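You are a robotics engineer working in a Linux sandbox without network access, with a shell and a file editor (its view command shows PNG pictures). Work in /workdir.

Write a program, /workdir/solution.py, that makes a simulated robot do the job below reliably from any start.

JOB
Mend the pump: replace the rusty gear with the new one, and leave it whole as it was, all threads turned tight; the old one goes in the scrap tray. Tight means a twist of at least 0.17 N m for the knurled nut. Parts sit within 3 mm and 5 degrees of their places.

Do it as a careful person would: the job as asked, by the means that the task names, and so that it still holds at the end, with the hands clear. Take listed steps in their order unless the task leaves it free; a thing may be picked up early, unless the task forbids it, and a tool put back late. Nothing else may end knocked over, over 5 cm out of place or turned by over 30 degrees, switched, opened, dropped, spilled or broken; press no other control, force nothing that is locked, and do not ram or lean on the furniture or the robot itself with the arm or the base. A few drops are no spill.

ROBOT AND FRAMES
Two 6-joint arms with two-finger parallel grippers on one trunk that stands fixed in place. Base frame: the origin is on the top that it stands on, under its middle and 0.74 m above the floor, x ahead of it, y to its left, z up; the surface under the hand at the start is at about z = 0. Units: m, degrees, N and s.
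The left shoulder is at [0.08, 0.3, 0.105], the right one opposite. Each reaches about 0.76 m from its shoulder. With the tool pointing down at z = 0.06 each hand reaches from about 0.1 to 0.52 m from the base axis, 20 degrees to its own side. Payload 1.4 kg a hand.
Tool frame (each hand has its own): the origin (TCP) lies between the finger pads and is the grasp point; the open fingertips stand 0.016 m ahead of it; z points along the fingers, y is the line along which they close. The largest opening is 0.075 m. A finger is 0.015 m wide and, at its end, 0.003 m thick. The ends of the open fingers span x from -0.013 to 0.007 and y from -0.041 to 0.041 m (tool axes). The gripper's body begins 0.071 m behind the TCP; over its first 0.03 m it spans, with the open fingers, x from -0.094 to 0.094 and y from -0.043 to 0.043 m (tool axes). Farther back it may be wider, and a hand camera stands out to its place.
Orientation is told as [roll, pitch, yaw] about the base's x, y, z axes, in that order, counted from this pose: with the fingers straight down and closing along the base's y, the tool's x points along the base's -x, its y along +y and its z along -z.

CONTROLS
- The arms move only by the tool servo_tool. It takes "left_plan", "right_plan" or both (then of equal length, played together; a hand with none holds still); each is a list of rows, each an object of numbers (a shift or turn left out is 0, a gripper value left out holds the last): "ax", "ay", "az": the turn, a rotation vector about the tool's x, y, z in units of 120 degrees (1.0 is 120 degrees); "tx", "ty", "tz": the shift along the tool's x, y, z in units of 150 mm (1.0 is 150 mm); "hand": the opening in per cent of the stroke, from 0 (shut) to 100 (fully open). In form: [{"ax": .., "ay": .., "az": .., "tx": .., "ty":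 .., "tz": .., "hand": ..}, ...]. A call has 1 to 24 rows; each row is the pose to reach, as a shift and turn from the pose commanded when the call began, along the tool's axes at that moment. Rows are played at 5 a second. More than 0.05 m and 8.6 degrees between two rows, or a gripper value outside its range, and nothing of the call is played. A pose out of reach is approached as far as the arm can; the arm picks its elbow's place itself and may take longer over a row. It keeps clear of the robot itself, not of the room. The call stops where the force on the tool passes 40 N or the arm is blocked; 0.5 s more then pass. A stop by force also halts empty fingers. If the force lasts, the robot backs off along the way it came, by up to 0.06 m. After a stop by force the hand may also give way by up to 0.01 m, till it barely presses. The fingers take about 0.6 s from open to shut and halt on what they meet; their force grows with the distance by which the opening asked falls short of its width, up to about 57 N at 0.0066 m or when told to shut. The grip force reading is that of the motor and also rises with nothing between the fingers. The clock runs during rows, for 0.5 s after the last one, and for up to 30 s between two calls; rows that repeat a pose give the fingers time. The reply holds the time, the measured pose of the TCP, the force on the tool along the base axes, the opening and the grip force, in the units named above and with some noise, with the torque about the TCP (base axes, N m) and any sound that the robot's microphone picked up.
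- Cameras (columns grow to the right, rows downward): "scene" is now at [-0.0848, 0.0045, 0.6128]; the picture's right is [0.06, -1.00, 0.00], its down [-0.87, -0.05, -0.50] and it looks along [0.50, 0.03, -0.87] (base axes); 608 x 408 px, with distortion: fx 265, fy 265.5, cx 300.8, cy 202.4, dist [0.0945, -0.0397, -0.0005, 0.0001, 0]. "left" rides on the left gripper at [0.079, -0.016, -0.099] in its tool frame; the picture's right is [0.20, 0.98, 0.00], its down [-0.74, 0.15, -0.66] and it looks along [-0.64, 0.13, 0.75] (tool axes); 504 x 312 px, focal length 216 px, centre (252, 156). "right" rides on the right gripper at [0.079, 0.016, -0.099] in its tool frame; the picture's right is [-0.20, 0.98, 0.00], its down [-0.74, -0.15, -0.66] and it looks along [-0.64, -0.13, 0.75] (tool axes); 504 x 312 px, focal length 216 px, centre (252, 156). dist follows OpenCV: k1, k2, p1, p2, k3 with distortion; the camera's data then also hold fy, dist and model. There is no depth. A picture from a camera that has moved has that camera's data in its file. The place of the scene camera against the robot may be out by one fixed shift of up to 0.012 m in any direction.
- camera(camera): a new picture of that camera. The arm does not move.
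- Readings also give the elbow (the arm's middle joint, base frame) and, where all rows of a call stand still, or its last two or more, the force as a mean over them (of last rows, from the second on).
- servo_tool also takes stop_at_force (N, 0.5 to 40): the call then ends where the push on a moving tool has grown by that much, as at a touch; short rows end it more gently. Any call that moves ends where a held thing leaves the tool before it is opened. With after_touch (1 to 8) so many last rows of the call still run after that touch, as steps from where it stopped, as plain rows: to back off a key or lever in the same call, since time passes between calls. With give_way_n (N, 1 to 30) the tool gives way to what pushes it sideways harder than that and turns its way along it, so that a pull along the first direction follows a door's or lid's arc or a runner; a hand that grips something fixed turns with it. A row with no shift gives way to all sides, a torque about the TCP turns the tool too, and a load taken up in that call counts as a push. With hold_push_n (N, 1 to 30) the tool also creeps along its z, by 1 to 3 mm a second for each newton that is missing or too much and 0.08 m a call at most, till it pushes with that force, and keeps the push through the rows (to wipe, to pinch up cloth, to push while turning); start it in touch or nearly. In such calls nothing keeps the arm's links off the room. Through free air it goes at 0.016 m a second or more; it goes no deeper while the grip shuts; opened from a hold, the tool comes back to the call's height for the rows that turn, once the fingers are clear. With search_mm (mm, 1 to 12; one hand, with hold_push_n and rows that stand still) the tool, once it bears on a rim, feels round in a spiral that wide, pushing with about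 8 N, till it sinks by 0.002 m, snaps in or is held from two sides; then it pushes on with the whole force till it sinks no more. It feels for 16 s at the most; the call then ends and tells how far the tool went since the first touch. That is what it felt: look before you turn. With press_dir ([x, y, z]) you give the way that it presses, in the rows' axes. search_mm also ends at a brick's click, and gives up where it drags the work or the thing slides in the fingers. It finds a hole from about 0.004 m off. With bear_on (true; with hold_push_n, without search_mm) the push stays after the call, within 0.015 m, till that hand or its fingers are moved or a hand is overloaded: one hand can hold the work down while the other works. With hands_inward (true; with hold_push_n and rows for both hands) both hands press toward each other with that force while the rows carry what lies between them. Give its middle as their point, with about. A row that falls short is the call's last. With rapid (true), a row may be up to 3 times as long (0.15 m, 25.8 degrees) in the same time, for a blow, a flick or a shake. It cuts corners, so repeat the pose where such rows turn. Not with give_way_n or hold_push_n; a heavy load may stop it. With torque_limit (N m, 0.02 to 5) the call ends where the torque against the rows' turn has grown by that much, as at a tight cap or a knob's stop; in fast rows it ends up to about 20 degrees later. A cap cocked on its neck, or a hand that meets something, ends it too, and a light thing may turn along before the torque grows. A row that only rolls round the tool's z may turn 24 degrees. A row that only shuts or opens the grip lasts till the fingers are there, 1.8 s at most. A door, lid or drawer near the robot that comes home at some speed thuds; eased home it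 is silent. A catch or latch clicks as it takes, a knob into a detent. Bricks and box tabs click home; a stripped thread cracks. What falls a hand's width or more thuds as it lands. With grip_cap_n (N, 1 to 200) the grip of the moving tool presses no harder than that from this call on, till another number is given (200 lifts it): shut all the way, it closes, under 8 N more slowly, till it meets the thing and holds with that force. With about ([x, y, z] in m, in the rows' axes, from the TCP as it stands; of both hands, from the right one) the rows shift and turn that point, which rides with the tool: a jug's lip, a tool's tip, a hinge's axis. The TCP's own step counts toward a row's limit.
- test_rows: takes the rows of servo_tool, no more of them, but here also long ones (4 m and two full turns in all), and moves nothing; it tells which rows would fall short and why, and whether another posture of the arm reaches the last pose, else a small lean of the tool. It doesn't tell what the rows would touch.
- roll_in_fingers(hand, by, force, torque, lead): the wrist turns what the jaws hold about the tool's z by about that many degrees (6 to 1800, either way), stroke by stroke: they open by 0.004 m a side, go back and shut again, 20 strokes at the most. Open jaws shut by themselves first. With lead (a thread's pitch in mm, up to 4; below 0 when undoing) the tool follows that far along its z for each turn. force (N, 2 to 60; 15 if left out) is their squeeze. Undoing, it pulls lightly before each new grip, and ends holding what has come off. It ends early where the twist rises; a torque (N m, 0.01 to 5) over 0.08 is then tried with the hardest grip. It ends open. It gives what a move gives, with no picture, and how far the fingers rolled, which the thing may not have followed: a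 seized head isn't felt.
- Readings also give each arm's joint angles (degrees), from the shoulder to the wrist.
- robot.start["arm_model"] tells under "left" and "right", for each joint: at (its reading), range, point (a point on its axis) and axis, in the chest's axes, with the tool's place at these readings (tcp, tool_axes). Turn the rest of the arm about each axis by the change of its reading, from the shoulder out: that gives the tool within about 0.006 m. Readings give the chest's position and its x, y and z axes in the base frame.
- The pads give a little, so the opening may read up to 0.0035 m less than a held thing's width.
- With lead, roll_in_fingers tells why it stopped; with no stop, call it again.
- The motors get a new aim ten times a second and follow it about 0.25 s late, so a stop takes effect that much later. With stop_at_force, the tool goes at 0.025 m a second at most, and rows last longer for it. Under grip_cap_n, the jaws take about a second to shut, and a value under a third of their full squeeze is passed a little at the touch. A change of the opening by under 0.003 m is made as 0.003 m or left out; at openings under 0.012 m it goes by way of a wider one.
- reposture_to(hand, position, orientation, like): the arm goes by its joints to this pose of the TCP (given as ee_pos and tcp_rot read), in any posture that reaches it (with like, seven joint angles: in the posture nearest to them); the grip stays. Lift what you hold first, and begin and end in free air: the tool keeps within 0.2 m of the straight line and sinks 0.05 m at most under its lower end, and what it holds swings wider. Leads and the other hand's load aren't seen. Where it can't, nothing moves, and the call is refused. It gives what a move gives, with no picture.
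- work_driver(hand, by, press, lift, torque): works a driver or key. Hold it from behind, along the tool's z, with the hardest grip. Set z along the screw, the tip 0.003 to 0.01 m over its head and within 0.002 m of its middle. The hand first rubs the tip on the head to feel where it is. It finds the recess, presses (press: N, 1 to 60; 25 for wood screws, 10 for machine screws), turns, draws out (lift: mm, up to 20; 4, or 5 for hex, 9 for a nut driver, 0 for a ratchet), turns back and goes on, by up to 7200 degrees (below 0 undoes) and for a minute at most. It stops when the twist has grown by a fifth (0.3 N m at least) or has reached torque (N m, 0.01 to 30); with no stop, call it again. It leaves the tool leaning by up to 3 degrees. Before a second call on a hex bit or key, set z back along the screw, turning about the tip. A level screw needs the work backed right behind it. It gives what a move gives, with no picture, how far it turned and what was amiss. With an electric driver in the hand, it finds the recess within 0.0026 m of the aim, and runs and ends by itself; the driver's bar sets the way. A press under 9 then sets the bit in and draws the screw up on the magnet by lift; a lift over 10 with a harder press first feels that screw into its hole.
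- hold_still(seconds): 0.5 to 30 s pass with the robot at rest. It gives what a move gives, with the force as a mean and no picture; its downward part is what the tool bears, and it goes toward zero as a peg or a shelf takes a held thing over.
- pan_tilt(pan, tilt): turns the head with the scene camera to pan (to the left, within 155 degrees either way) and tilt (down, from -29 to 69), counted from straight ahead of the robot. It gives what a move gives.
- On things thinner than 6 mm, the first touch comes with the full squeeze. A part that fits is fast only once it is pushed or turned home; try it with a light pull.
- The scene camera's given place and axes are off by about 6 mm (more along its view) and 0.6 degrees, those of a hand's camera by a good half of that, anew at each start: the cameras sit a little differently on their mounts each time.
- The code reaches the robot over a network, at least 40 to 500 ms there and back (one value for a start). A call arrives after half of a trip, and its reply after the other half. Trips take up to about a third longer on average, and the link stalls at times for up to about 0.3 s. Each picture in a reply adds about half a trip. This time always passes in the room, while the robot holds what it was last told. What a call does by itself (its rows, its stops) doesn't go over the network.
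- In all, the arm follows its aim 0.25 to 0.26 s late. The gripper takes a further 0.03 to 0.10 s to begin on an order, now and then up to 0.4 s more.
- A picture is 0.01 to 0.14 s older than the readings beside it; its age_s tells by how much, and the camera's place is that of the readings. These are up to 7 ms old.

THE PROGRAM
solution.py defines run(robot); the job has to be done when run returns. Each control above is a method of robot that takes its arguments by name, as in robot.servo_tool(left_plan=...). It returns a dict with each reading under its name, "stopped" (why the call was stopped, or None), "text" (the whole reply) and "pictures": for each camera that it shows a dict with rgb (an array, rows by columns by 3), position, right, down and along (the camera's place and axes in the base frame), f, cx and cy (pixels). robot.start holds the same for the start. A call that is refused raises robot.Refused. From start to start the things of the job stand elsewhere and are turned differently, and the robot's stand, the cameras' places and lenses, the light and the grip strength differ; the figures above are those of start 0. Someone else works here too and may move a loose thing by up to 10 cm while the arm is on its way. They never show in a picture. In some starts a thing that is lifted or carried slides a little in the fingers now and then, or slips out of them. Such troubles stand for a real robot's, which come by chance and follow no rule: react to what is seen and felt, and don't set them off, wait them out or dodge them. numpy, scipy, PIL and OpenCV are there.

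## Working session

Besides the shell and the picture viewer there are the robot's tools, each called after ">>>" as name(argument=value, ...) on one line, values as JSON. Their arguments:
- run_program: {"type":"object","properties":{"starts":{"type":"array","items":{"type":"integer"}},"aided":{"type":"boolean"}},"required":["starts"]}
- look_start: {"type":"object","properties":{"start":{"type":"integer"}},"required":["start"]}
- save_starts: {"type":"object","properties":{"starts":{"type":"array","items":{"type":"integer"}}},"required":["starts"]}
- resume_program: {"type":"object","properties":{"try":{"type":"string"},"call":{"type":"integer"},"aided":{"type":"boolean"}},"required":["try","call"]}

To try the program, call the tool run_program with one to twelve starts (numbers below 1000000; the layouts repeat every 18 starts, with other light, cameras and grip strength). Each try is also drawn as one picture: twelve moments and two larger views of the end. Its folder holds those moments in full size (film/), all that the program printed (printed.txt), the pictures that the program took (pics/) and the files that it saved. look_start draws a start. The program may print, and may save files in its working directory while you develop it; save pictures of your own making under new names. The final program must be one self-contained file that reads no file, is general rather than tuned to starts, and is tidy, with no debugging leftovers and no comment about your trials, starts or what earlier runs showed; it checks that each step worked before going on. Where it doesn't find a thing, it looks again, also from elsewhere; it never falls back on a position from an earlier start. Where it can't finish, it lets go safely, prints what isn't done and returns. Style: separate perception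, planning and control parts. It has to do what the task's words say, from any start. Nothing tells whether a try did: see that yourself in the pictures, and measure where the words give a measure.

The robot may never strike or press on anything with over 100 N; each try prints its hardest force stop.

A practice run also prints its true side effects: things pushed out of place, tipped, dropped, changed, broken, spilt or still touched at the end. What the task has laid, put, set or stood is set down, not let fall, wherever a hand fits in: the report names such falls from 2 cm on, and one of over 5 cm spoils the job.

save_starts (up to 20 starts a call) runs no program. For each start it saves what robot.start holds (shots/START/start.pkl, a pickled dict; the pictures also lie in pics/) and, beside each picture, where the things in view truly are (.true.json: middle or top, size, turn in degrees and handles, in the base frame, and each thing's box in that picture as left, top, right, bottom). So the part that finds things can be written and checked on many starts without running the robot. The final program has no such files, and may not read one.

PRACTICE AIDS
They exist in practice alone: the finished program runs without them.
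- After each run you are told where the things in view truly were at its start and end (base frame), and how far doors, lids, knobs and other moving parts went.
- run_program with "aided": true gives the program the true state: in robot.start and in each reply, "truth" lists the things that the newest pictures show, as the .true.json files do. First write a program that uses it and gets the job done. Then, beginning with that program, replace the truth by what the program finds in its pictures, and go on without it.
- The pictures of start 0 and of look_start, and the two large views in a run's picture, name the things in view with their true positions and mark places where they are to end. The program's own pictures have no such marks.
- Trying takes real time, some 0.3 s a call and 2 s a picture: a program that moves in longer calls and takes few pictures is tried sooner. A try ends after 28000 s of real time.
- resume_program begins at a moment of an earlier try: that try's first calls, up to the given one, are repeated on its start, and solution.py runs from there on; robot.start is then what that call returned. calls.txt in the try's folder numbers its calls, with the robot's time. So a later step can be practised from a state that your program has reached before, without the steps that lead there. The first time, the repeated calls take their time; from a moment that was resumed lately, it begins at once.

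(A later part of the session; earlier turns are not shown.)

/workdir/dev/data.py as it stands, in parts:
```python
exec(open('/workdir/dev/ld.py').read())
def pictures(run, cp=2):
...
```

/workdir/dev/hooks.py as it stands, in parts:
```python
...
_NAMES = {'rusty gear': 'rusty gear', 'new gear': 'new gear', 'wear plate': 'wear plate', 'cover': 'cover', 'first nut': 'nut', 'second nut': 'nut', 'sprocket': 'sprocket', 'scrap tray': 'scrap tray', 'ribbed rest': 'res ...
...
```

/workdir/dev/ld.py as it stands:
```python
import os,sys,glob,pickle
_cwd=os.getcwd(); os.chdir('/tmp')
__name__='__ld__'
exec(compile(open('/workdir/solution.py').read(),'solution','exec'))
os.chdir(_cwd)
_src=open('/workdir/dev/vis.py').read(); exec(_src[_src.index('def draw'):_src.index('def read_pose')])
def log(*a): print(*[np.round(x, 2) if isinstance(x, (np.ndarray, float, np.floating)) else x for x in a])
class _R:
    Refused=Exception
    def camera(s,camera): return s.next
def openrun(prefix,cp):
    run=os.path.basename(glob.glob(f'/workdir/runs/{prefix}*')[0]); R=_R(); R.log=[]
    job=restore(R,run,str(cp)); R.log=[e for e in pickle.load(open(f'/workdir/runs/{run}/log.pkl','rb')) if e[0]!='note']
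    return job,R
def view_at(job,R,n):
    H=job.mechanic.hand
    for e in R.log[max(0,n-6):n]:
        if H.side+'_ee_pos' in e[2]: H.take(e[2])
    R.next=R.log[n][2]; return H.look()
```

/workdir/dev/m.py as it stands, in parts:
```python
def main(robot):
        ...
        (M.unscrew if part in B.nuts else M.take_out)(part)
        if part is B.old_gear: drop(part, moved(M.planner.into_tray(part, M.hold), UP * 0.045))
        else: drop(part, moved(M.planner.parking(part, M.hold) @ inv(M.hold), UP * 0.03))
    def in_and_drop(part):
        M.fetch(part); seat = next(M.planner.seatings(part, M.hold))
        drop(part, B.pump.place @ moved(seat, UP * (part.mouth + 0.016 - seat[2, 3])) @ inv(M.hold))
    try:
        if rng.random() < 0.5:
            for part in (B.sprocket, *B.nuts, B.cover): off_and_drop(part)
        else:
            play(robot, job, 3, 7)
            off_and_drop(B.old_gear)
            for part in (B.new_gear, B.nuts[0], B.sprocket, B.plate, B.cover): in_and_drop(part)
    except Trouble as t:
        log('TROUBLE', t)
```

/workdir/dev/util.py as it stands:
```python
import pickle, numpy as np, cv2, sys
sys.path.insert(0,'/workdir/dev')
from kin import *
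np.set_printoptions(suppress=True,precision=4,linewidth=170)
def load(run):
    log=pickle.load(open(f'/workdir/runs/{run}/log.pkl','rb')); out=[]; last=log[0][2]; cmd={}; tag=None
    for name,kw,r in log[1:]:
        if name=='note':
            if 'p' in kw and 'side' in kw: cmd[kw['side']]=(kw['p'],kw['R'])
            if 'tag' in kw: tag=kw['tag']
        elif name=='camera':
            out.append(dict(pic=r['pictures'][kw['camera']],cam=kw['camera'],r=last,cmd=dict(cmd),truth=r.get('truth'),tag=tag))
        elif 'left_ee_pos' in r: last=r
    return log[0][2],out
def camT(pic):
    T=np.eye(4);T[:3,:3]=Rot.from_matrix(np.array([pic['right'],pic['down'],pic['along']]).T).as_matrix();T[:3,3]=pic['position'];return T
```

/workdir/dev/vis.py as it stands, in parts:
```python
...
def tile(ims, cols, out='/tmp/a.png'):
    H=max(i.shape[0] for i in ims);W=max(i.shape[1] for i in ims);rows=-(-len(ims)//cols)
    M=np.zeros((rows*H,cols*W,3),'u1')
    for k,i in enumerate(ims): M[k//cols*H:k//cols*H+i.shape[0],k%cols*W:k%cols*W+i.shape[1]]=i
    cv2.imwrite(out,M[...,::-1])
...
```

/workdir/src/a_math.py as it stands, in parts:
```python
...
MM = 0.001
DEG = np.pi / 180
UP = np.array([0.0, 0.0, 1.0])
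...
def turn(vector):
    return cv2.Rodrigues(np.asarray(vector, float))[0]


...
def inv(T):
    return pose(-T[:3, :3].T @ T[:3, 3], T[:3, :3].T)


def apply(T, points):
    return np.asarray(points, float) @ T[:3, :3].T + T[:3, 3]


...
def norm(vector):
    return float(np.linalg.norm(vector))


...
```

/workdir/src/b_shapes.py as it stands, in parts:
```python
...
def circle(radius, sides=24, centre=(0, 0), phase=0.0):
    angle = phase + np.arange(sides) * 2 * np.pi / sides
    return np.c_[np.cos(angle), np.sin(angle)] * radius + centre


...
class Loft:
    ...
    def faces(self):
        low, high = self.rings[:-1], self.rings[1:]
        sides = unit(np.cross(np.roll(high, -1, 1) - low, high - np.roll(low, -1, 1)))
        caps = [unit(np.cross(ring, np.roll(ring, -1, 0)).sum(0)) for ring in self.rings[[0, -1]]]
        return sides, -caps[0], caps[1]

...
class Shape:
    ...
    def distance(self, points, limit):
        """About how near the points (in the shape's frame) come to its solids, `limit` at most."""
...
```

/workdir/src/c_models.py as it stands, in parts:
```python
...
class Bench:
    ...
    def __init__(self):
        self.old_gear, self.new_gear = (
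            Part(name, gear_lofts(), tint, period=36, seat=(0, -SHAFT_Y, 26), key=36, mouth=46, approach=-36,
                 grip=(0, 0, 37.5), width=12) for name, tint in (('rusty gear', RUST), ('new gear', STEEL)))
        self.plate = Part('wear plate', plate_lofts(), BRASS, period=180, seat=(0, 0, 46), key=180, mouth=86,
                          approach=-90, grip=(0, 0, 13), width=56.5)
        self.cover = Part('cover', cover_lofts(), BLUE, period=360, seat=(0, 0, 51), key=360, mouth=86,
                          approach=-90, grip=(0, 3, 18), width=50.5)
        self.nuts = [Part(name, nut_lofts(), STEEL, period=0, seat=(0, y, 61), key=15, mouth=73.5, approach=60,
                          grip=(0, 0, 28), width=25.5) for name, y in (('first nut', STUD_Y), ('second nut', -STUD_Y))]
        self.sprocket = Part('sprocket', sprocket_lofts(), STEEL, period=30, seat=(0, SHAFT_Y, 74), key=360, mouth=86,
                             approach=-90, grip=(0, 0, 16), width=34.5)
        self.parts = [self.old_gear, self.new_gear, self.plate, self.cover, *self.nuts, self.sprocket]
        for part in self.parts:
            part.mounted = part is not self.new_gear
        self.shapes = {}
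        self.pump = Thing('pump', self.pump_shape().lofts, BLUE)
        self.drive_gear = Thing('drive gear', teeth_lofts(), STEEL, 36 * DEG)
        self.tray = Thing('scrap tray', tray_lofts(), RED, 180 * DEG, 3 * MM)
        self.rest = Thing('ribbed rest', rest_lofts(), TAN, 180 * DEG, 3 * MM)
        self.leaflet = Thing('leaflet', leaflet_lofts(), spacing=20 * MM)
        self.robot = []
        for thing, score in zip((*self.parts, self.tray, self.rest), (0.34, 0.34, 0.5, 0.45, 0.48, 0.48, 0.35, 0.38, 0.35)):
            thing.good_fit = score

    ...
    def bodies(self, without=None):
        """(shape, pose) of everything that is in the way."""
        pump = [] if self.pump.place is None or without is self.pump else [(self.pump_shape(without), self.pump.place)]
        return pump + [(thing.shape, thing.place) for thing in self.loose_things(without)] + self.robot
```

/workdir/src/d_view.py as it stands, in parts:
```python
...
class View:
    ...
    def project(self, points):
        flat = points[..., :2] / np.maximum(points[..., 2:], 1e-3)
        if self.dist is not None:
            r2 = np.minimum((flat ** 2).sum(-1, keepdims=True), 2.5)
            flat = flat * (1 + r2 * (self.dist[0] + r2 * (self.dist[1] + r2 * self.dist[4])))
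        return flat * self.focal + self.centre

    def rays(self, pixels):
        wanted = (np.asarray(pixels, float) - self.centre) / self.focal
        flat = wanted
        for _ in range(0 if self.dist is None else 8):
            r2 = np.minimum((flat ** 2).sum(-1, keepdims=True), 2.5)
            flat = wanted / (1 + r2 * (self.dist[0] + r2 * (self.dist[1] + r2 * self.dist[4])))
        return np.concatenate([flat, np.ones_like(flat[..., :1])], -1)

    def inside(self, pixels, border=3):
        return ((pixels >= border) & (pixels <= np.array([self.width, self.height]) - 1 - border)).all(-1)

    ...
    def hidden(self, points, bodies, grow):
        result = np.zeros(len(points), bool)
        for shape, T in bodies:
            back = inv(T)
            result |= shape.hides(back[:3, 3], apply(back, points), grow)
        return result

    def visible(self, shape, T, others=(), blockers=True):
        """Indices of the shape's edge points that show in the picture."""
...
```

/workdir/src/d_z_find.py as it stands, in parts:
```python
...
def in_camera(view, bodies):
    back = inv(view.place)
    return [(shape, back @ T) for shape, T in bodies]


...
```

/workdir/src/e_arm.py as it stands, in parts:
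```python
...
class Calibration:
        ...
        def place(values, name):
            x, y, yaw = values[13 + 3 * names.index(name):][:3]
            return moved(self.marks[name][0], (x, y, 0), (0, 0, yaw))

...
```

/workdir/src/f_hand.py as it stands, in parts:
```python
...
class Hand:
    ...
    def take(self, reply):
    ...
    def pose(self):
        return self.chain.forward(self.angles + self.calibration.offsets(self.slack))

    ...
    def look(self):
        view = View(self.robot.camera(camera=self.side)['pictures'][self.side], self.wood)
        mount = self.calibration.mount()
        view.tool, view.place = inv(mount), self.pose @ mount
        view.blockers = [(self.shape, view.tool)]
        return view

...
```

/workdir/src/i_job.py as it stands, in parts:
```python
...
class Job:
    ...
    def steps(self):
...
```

View /tmp/a.png

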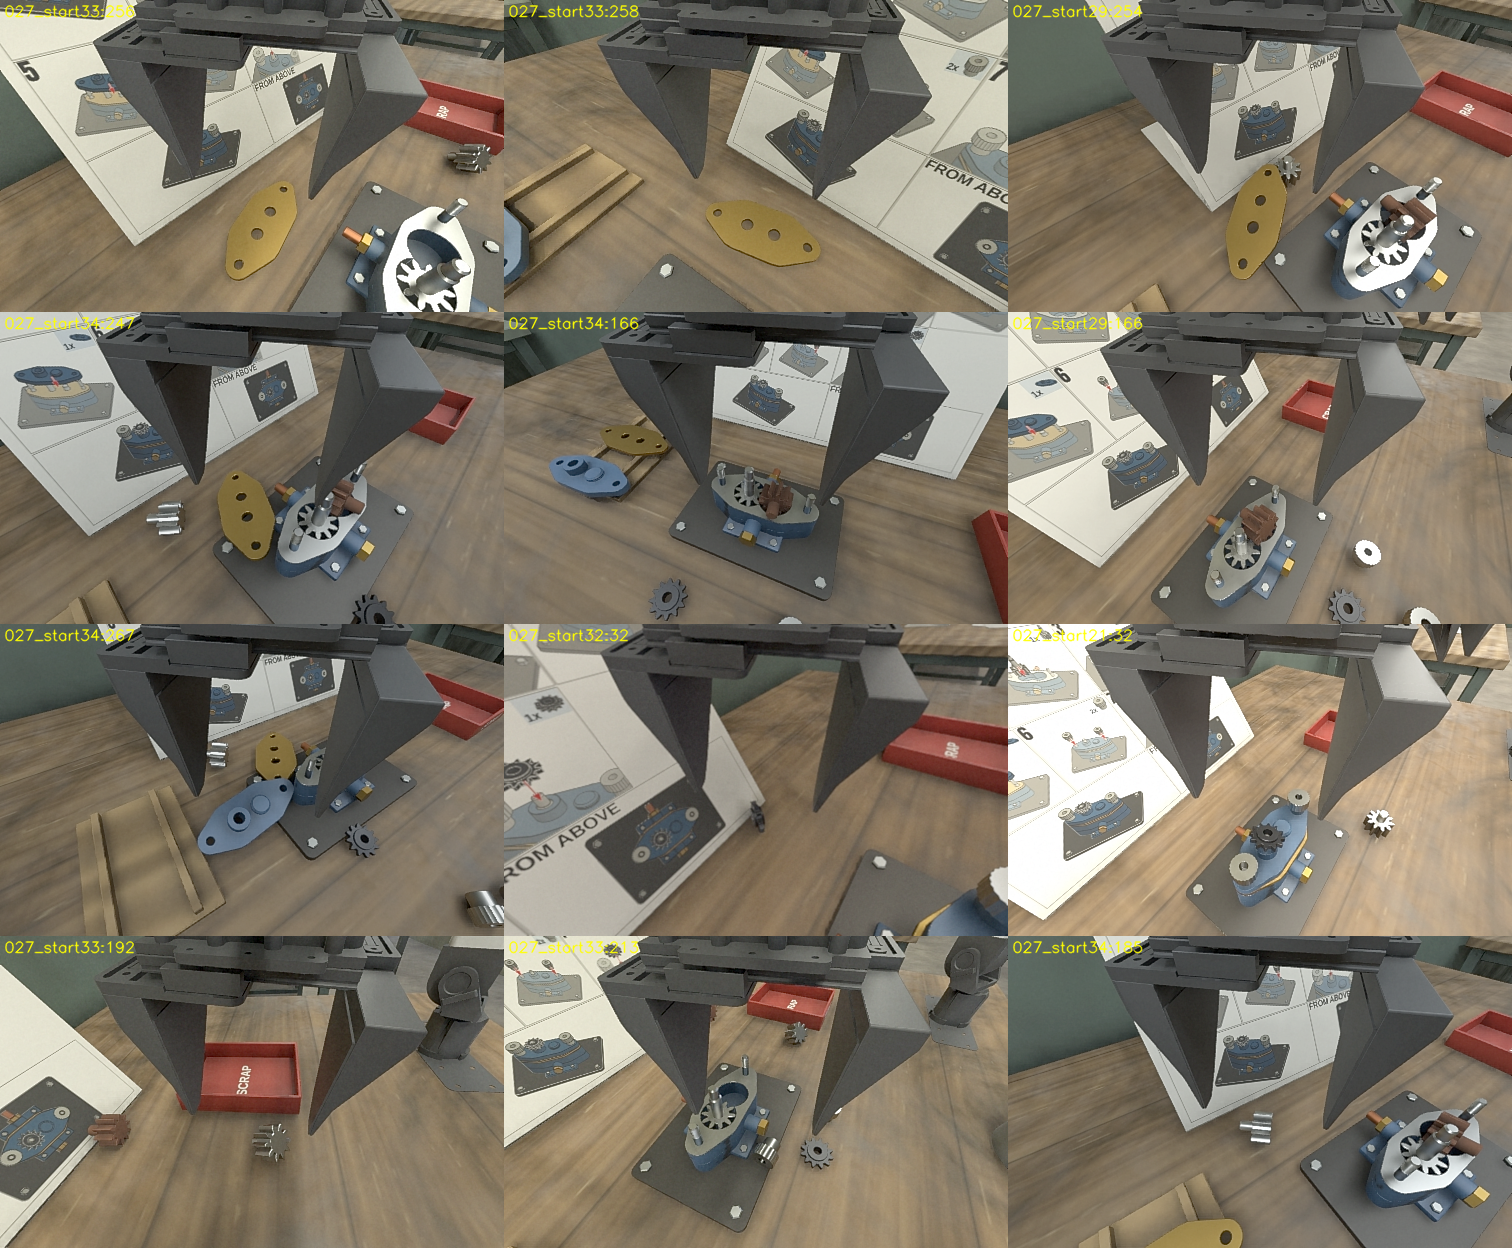

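```bash
cd /workdir
cat > dev/drops.py <<'E'
exec(open('/workdir/dev/ld.py').read())
PUMP = {4:(.29,.15),6:(.29,.15),7:(.29,.15),9:(.34,.05),12:(.34,.05),15:(.34,.1),17:(.34,.1)}
def drops(only=None):
    """Yields (tag, job, part, views, true centre in the calibrated frame or None, tilt, other fallen centres)."""
    for d in sorted(glob.glob('/workdir/runs/027_*')) + [f'/workdir/runs/025_start{s}' for s in (6, 10, 16)]:
        run = os.path.basename(d); start = int(run.split('start')[1]); true_pump = np.r_[PUMP.get(start % 18, (.34, .15)), 0]
        lines = open(d + '/log.txt').read().split('\n'); others = []
        events = [(int(l.split()[0]), l) for l in lines if ' DROP ' in l or ' SLIPPED ' in l and run < '026']
        for n0, l in events:
            name = [n for n in ('sprocket', 'first nut', 'second nut', 'cover', 'wear plate', 'rusty gear', 'new gear') if n in l][0]
            if only and not any(o in name for o in only): skip = True
            else: skip = False
            job, R = openrun(run, 'drop_' + name.replace(' ', '_') if 'DROP' in l else 'trouble'); M = job.mechanic; H = M.hand; B = job.bench
            B.shapes = {}; M.held = None
            part = [p for p in B.parts if p.name == name][0]; part.place = None; part.mounted = False
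            last = [int(x.split()[0]) for x in lines if (f'CLOSE {name}' in x or f'LANDED {name}' in x) and int(x.split()[0]) > n0]
            last = max(last) if last else n0 + 4
            views, truth = [], []
            for n in range(n0, min(last + 1, len(R.log))):
                nm, kw, r = R.log[n]
                if H.side + '_ee_pos' in r: H.take(r)
                if nm == 'camera' and kw['camera'] == H.side:
                    truth += [t for t in r.get('truth') or [] if _NAMES[name] in t['name'] and 'centre' in t]
                    if not skip: R.next = r; v = H.look(); v.call = n; views.append(v)
            centre = tilt = None
            cands = [(apply(M.pump_mean, np.array(t['centre']) - true_pump), t['tilt']) for t in truth]
            known = [apply(p.place if not p.mounted else M.pump_mean @ p.seat, p.middle) for p in B.nuts if p is not part and (p.mounted or p.place is not None)] if 'nut' in name else []
            cands = [c for c in cands if all(norm(c[0] - k) > 0.009 for k in known + [o for o, nm in others if 'nut' in nm and 'nut' in name])]
            if cands: centre, tilt = cands[-1]
            if not skip: yield f'{run[:3]}s{start}:{name}', job, part, views, centre, tilt, [o for o, _ in others]
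            if centre is not None: others.append((centre, name))
if __name__ == '__ld__' and sys.argv[0].endswith('drops.py'):
    for tag, job, part, views, centre, tilt, others in drops():
        print(tag, [v.call for v in views], None if centre is None else np.round(centre / MM), tilt)
E
python3 dev/drops.py; sed -n '/def draw/,/def read_pose/p' dev/vis.py
```

```text
027s18:sprocket [22, 24, 26, 28, 30, 32] [164. 127.   6.] 0
027s18:first nut [64, 66, 68, 70, 72, 74] [334. 323.  12.] 84
027s18:second nut [105, 107, 109, 111, 113, 115] [348. 106.  81.] 0
027s18:cover [128, 130, 132, 134, 136, 138] [347. 156.  62.] 0
027s20:sprocket [25, 27, 29, 31, 33, 35] [234. 152.   6.] 0
027s20:first nut [67, 69, 71, 73] None None
027s20:second nut [104, 106, 108, 110] None None
027s20:cover [122, 124, 126, 128] None None
027s21:sprocket [24, 26, 28, 30, 32, 34] [337. 162.  86.] 18
027s22:sprocket [25, 27, 29, 31, 33, 35] [211. 108.   9.] 24
027s22:first nut [67, 69, 71, 73, 75, 77] [395. 184.  12.] 180
027s22:second nut [109, 111, 113, 115, 117, 119] [198. 120.  15.] 33
027s22:cover [131, 133, 135, 137, 139, 141] [287. 148.  62.] 0
027s26:sprocket [26, 28, 30, 32, 34, 36] [217. 146.   6.] 0
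027s26:first nut [70, 72, 74, 76, 78, 80] [402. 301.  12.] 90
027s26:second nut [111, 113, 115, 117, 119, 121] [266. 168.  16.] 158
027s26:cover [135, 137, 139, 141, 143, 145] [344. 146.  62.] 0
027s27:sprocket [24, 26, 28, 30, 32, 34] [225.  54.   6.] 0
027s27:first nut [64, 66, 68, 70, 72, 74] [253.  33.  16.] 160
027s27:second nut [107, 109, 111, 113, 115, 117] [282.  22.  20.] 0
027s27:cover [128, 130, 132, 134, 136, 138] [409. 227.  19.] 19
027s29:rusty gear [158, 160, 162, 164, 166, 168] [350. 139.  55.] 101
027s29:new gear [182, 184, 186, 188, 190, 192] [467. 158.  18.] 0
027s29:first nut [204, 206, 208, 210, 212, 214] [198. 337.  12.] 90
027s29:sprocket [224, 226, 228, 230, 232, 234] [238. 151.   6.] 0
027s29:wear plate [246, 248, 250, 252, 254, 256] [445. 224.  13.] 166
027s29:cover [267, 269, 271, 273, 275, 277] [359. 288.  19.] 0
027s32:sprocket [24, 26, 28, 30, 32, 34] [520.  83.  17.] 90
027s32:first nut [66, 68, 70, 72, 74, 76] [246. 150.  12.] 0
027s32:second nut [106, 108, 110, 112, 114, 116] [251.  43.  12.] 180
027s32:cover [128, 130, 132, 134, 136, 138] [353. 144.  62.] 0
027s33:rusty gear [163, 165, 167, 169, 171, 173] [ 487. -109.   18.] 90
027s33:new gear [184, 186, 188, 190, 192, 194] [ 309. -104.   15.] 127
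027s33:first nut [205, 207, 209, 211, 213, 215] [272. 117.  20.] 90
027s33:sprocket [226, 228, 230, 232, 234, 236] [206.  94.   6.] 180
027s33:wear plate [248, 250, 252, 254, 256, 258] [461. 125.   3.] 180
027s33:cover [271, 273, 275, 277, 279, 281] [448. 148.  16.] 0
027s34:rusty gear [156, 158, 160, 162, 164, 166] [358. 129.  51.] 84
027s34:new gear [177, 179, 181, 183, 185, 187] [486. 253.  17.] 90
027s34:first nut [198, 200, 202, 204, 206, 208] [188. 149.  12.] 90
027s34:sprocket [218, 220, 222, 224, 226, 228] [287. 182.   8.] 13
027s34:wear plate [239, 241, 243, 245, 247, 249] [438. 183.  12.] 10
027s34:cover [259, 261, 263, 265, 267, 269] [374. 267.  24.] 19
027s35:sprocket [24, 26, 28, 30, 32, 34] [256. 143.   6.] 180
027s35:first nut [66, 68, 70, 72, 74, 76] [235. 102.  12.] 0
027s35:second nut [110, 112, 114, 116] None None
027s35:cover [127, 129, 131, 133] None None
025s6:sprocket [25, 28] [408. 105.  10.] 153
025s10:first nut [63, 66] [471. 241.  12.] 180
025s16:sprocket [385, 388] [350. 164.  76.] 49
def draw(view, bodies, s=3, crop=None, rot=True, blockers=True, label=None, g=.7):
    im=cv2.resize(((view.rgb/255.)**g*255).astype('u1'),None,fx=s,fy=s,interpolation=cv2.INTER_CUBIC)
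    cols=[(0,255,0),(255,0,255),(255,255,0),(0,255,255),(255,80,80),(255,255,255)]
    for k,(sh,T) in enumerate(bodies):
        idx=view.visible(sh,T,[b for j,b in enumerate(bodies) if j!=k],blockers)
        for u,v in (view.project(apply(T,sh.points[idx]))+.5)*s-.5:
            u,v=int(round(u)),int(round(v)); im[v:v+(2 if s>3 else 1),u:u+2]=cols[k%6]
    if rot: im=im[::-1,::-1]
    if crop is not None:
        x0,y0,x1,y1=[int(c*s) for c in crop]; im=im[y0:y1,x0:x1]
    im=np.ascontiguousarray(im)
    if label: cv2.putText(im,label,(4,14),cv2.FONT_HERSHEY_SIMPLEX,.45,(255,255,0),1,cv2.LINE_AA)
    return im
def tile(ims, cols, out='/tmp/a.png'):
    H=max(i.shape[0] for i in ims);W=max(i.shape[1] for i in ims);rows=-(-len(ims)//cols)
    M=np.zeros((rows*H,cols*W,3),'u1')
    for k,i in enumerate(ims): M[k//cols*H:k//cols*H+i.shape[0],k%cols*W:k%cols*W+i.shape[1]]=i
    cv2.imwrite(out,M[...,::-1])
def read_pose(r,side):
```

```bash
cd /workdir && cat > dev/fall.py <<'E'
exec(open('/workdir/dev/drops.py').read())
import time, copy
def attitudes(part):
    """Poses about the part's middle in which it may lie, some 15 degrees apart."""
    flips = part.name in ('sprocket', 'wear plate')
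    if part.is_round:
        phases = np.arange(3 if part.period else 1) * part.period / 3
        turns = [turn([0, 0, azimuth]) @ turn([tilt, 0, 0]) @ turn([0, 0, phase]) for tilt in np.arange(0, 91 if flips else 181, 18) * DEG
                 for azimuth in np.linspace(0, 360 * DEG, int(18 * np.sin(tilt)) + 1, endpoint=False) for phase in phases]
    else:
        leans = [(0, roll, 0) for roll in ((0, 35, -35, 70, -70) if flips else (0, 35, -35, 70, -70, 120, -120, 160, -160))] + [(25, 0, 0), (-25, 0, 0)]
        turns = [turn([0, 0, yaw]) @ turn(np.array(lean) * DEG) for lean in leans for yaw in np.arange(0, part.period - 1e-6, 10 * DEG)]
    return [pose(rotation=R) @ pose(-part.middle) for R in turns]

def unexplained(view, bodies):
    """0 for pixels on the edges of known bodies or on the hand, 1 elsewhere."""
    mask = np.ones((view.height, view.width), np.uint8)
    others = in_camera(view, bodies)
    for shape, T in others:
        index = view.visible(shape, T, [b for b in others if b[0] is not shape])
        ends = [np.round(view.project(apply(T, shape.points[index] + side * shape.steps[index]))).astype(np.int32) for side in (-0.5, 0.5)]
        cv2.polylines(mask, np.stack(ends, 1), False, 0, 4)
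    for shape, T in view.blockers:
        for loft in shape.lofts:
            corners = apply(T, loft.rings.reshape(-1, 3))
            if loft.hides and corners[:, 2].min() > 0.005:
                hull = cv2.convexHull(np.round(view.project(corners)).astype(np.int32))
                cv2.fillConvexPoly(mask, hull, 0); cv2.polylines(mask, [hull], True, 0, 7)
    return mask

def oddities(view, part, bodies, count=6):
    mask = view.mask = unexplained(view, bodies)
    xx, yy, xy = cv2.GaussianBlur(view.grain * mask[..., None], (0, 0), 7 if part.is_round else 14).transpose(2, 0, 1)
    response = view.response = xx + yy - np.hypot(xx - yy, 2 * xy)
    rows, columns = np.nonzero((response >= cv2.dilate(response, np.ones((15, 15)))) & (response > 0.02))
    found = []
    for k in np.argsort(-response[rows, columns]):
        ray = view.place[:3, :3] @ view.rays([columns[k], rows[k]])
        if ray[2] > -0.3: continue
        points = []
        for z in (0.012, 0.032, 0.056, 0.08):
            p = view.place[:3, 3] + ray * (z - view.place[2, 3]) / ray[2]
            room = min([z] + [shape.distance(apply(inv(T), p[None]), 0.03) for shape, T in bodies[:1]])
            if -0.002 < room < 0.02 and norm(p - view.place[:3, 3]) < 0.36 and not view.hidden(apply(inv(view.place), p[None] + UP * 0.008), in_camera(view, bodies), -4 * MM)[0]: points.append(p)
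        if points: found.append((response[rows[k], columns[k]], points))
        if len(found) == count: break
    return found
if __name__ == '__ld__' and sys.argv[0].endswith('fall.py'):
    ims = []
    for tag, job, part, views, centre, tilt, others in drops(sys.argv[1:]):
        if centre is None: continue
        B = job.bench; B.pump.place = job.mechanic.pump_mean; out = []
        for v in views:
            c = apply(inv(v.place), centre[None]); px = v.project(c)[0]
            vis = v.inside(px[None], 12)[0] and c[0, 2] > 0.03 and not v.hidden(c, v.blockers + in_camera(v, B.bodies()), 0)[0]
            if not vis: out.append('   -    '); continue
            f = oddities(v, part, B.bodies(), 12)
            d = [min(norm(p - centre) for p in pts) for _, pts in f]
            hit = [k for k in range(len(d)) if d[k] < (0.022 if part.is_round else 0.04)]
            out.append(f'{hit[0]}({f[hit[0]][0]:.2f})' if hit else '  MISS  ')
            if not hit:
                im = np.ascontiguousarray((v.rgb * (0.6 + 0.4 * v.mask[..., None])).astype('u1')); cv2.circle(im, tuple(np.round(px).astype(int).tolist()), 20, (255, 0, 0), 1)
                for _, pts in f: cv2.circle(im, tuple(np.round(v.project(apply(inv(v.place), pts[0]))).astype(int).tolist()), 3, (0, 255, 0), 1)
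                ims.append(np.ascontiguousarray(im[::-1, ::-1]))
        print(f'{tag:20s} {tilt:4d}', *out)
    tile(ims[:12], 3)
E
python3 dev/fall.py
```

```text
027s18:sprocket         0 0(0.48)    -     0(0.47)    -     1(0.51) 0(0.57)
027s18:first nut       84 2(0.36) 0(0.43)    -     2(0.28) 0(0.51) 0(0.48)
027s18:second nut       0 8(0.18) 8(0.16) 1(0.47) 2(0.34) 2(0.21) 0(0.28)
027s18:cover            0    -     0(0.25)    -     1(0.33)   MISS   0(0.28)
027s20:sprocket         0 1(0.52)    -     0(0.49) 0(0.48) 0(0.56) 0(0.53)
027s21:sprocket        18 1(0.25) 0(0.26) 0(0.38) 1(0.22) 1(0.20) 0(0.24)
027s22:sprocket        24 0(0.48) 0(0.46) 3(0.26)    -     0(0.52) 1(0.40)
027s22:first nut      180 0(0.55) 5(0.30) 0(0.47) 2(0.33) 0(0.60) 0(0.66)
027s22:second nut      33 1(0.43)    -        -     0(0.52) 1(0.52)   MISS  
027s22:cover            0    -     4(0.15)    -     2(0.19) 3(0.15) 1(0.16)
027s26:sprocket         0 0(0.52)    -     0(0.49) 0(0.49) 0(0.54) 0(0.54)
027s26:first nut       90    -     1(0.36)    -     2(0.42) 0(0.59) 0(0.57)
027s26:second nut     158 0(0.53)    -     0(0.51) 0(0.59) 0(0.58) 0(0.52)
027s26:cover            0    -     3(0.16)    -     3(0.17) 2(0.15) 2(0.13)
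027s27:sprocket         0 1(0.51)    -     0(0.51) 0(0.46) 0(0.52) 0(0.50)
027s27:first nut      160 0(0.60) 0(0.52)    -     0(0.65) 0(0.57) 0(0.51)
027s27:second nut       0 4(0.27) 2(0.40) 2(0.37) 4(0.40) 3(0.41) 5(0.22)
027s27:cover           19 2(0.19) 1(0.27)    -       MISS   5(0.21) 1(0.28)
027s29:rusty gear     101 2(0.38) 1(0.27) 2(0.36) 1(0.35) 1(0.33) 1(0.32)
027s29:new gear         0 0(0.63) 0(0.61) 0(0.60) 0(0.64) 0(0.57) 0(0.59)
027s29:first nut       90 2(0.56)    -        -       MISS   0(0.52) 0(0.52)
027s29:sprocket         0 0(0.49)    -     1(0.50) 1(0.47) 1(0.56) 0(0.51)
027s29:wear plate     166 3(0.16)    -        -       MISS     MISS   5(0.17)
027s29:cover            0    -     3(0.25)    -     3(0.25) 3(0.29) 3(0.29)
027s32:sprocket        90   MISS     MISS     MISS   0(0.55)   MISS     MISS  
027s32:first nut        0 0(0.54)    -     0(0.42) 1(0.45) 0(0.47) 0(0.40)
027s32:second nut     180    -     0(0.65)    -        -     0(0.68) 0(0.57)
027s32:cover            0    -     3(0.15)    -     2(0.19) 5(0.14) 3(0.14)
027s33:rusty gear      90    -       MISS     MISS      -     0(0.52) 0(0.61)
027s33:new gear       127 0(0.56) 0(0.49)   MISS      -     1(0.52) 0(0.54)
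027s33:first nut       90 3(0.31) 1(0.39) 0(0.42) 1(0.36) 0(0.46) 5(0.31)
027s33:sprocket       180 1(0.50)    -     0(0.50) 0(0.53) 0(0.54) 0(0.57)
027s33:wear plate     180   MISS      -     4(0.18)    -     3(0.28)   MISS  
027s33:cover            0 6(0.24)    -        -       MISS   1(0.34) 2(0.29)
027s34:rusty gear      84 0(0.51) 0(0.45) 0(0.42) 0(0.40) 0(0.44) 0(0.40)
027s34:new gear        90 2(0.39) 1(0.42)    -     0(0.49) 0(0.41) 0(0.50)
027s34:first nut       90    -        -     0(0.46) 0(0.64) 0(0.65) 0(0.63)
027s34:sprocket        13 1(0.48)    -     1(0.47) 1(0.50) 0(0.53) 0(0.46)
027s34:wear plate      10 5(0.21) 1(0.27) 5(0.20)   MISS   3(0.27) 4(0.18)
027s34:cover           19    -     0(0.32)    -     3(0.29) 1(0.35) 0(0.33)
027s35:sprocket       180 0(0.44)    -     0(0.49) 0(0.49) 0(0.51) 0(0.49)
027s35:first nut        0 1(0.45)    -     2(0.43) 1(0.44) 0(0.50) 1(0.43)
025s6:sprocket        153 0(0.53)    -    
025s10:first nut      180 0(0.56)    -    
025s16:sprocket        49 0(0.44) 0(0.45)
```

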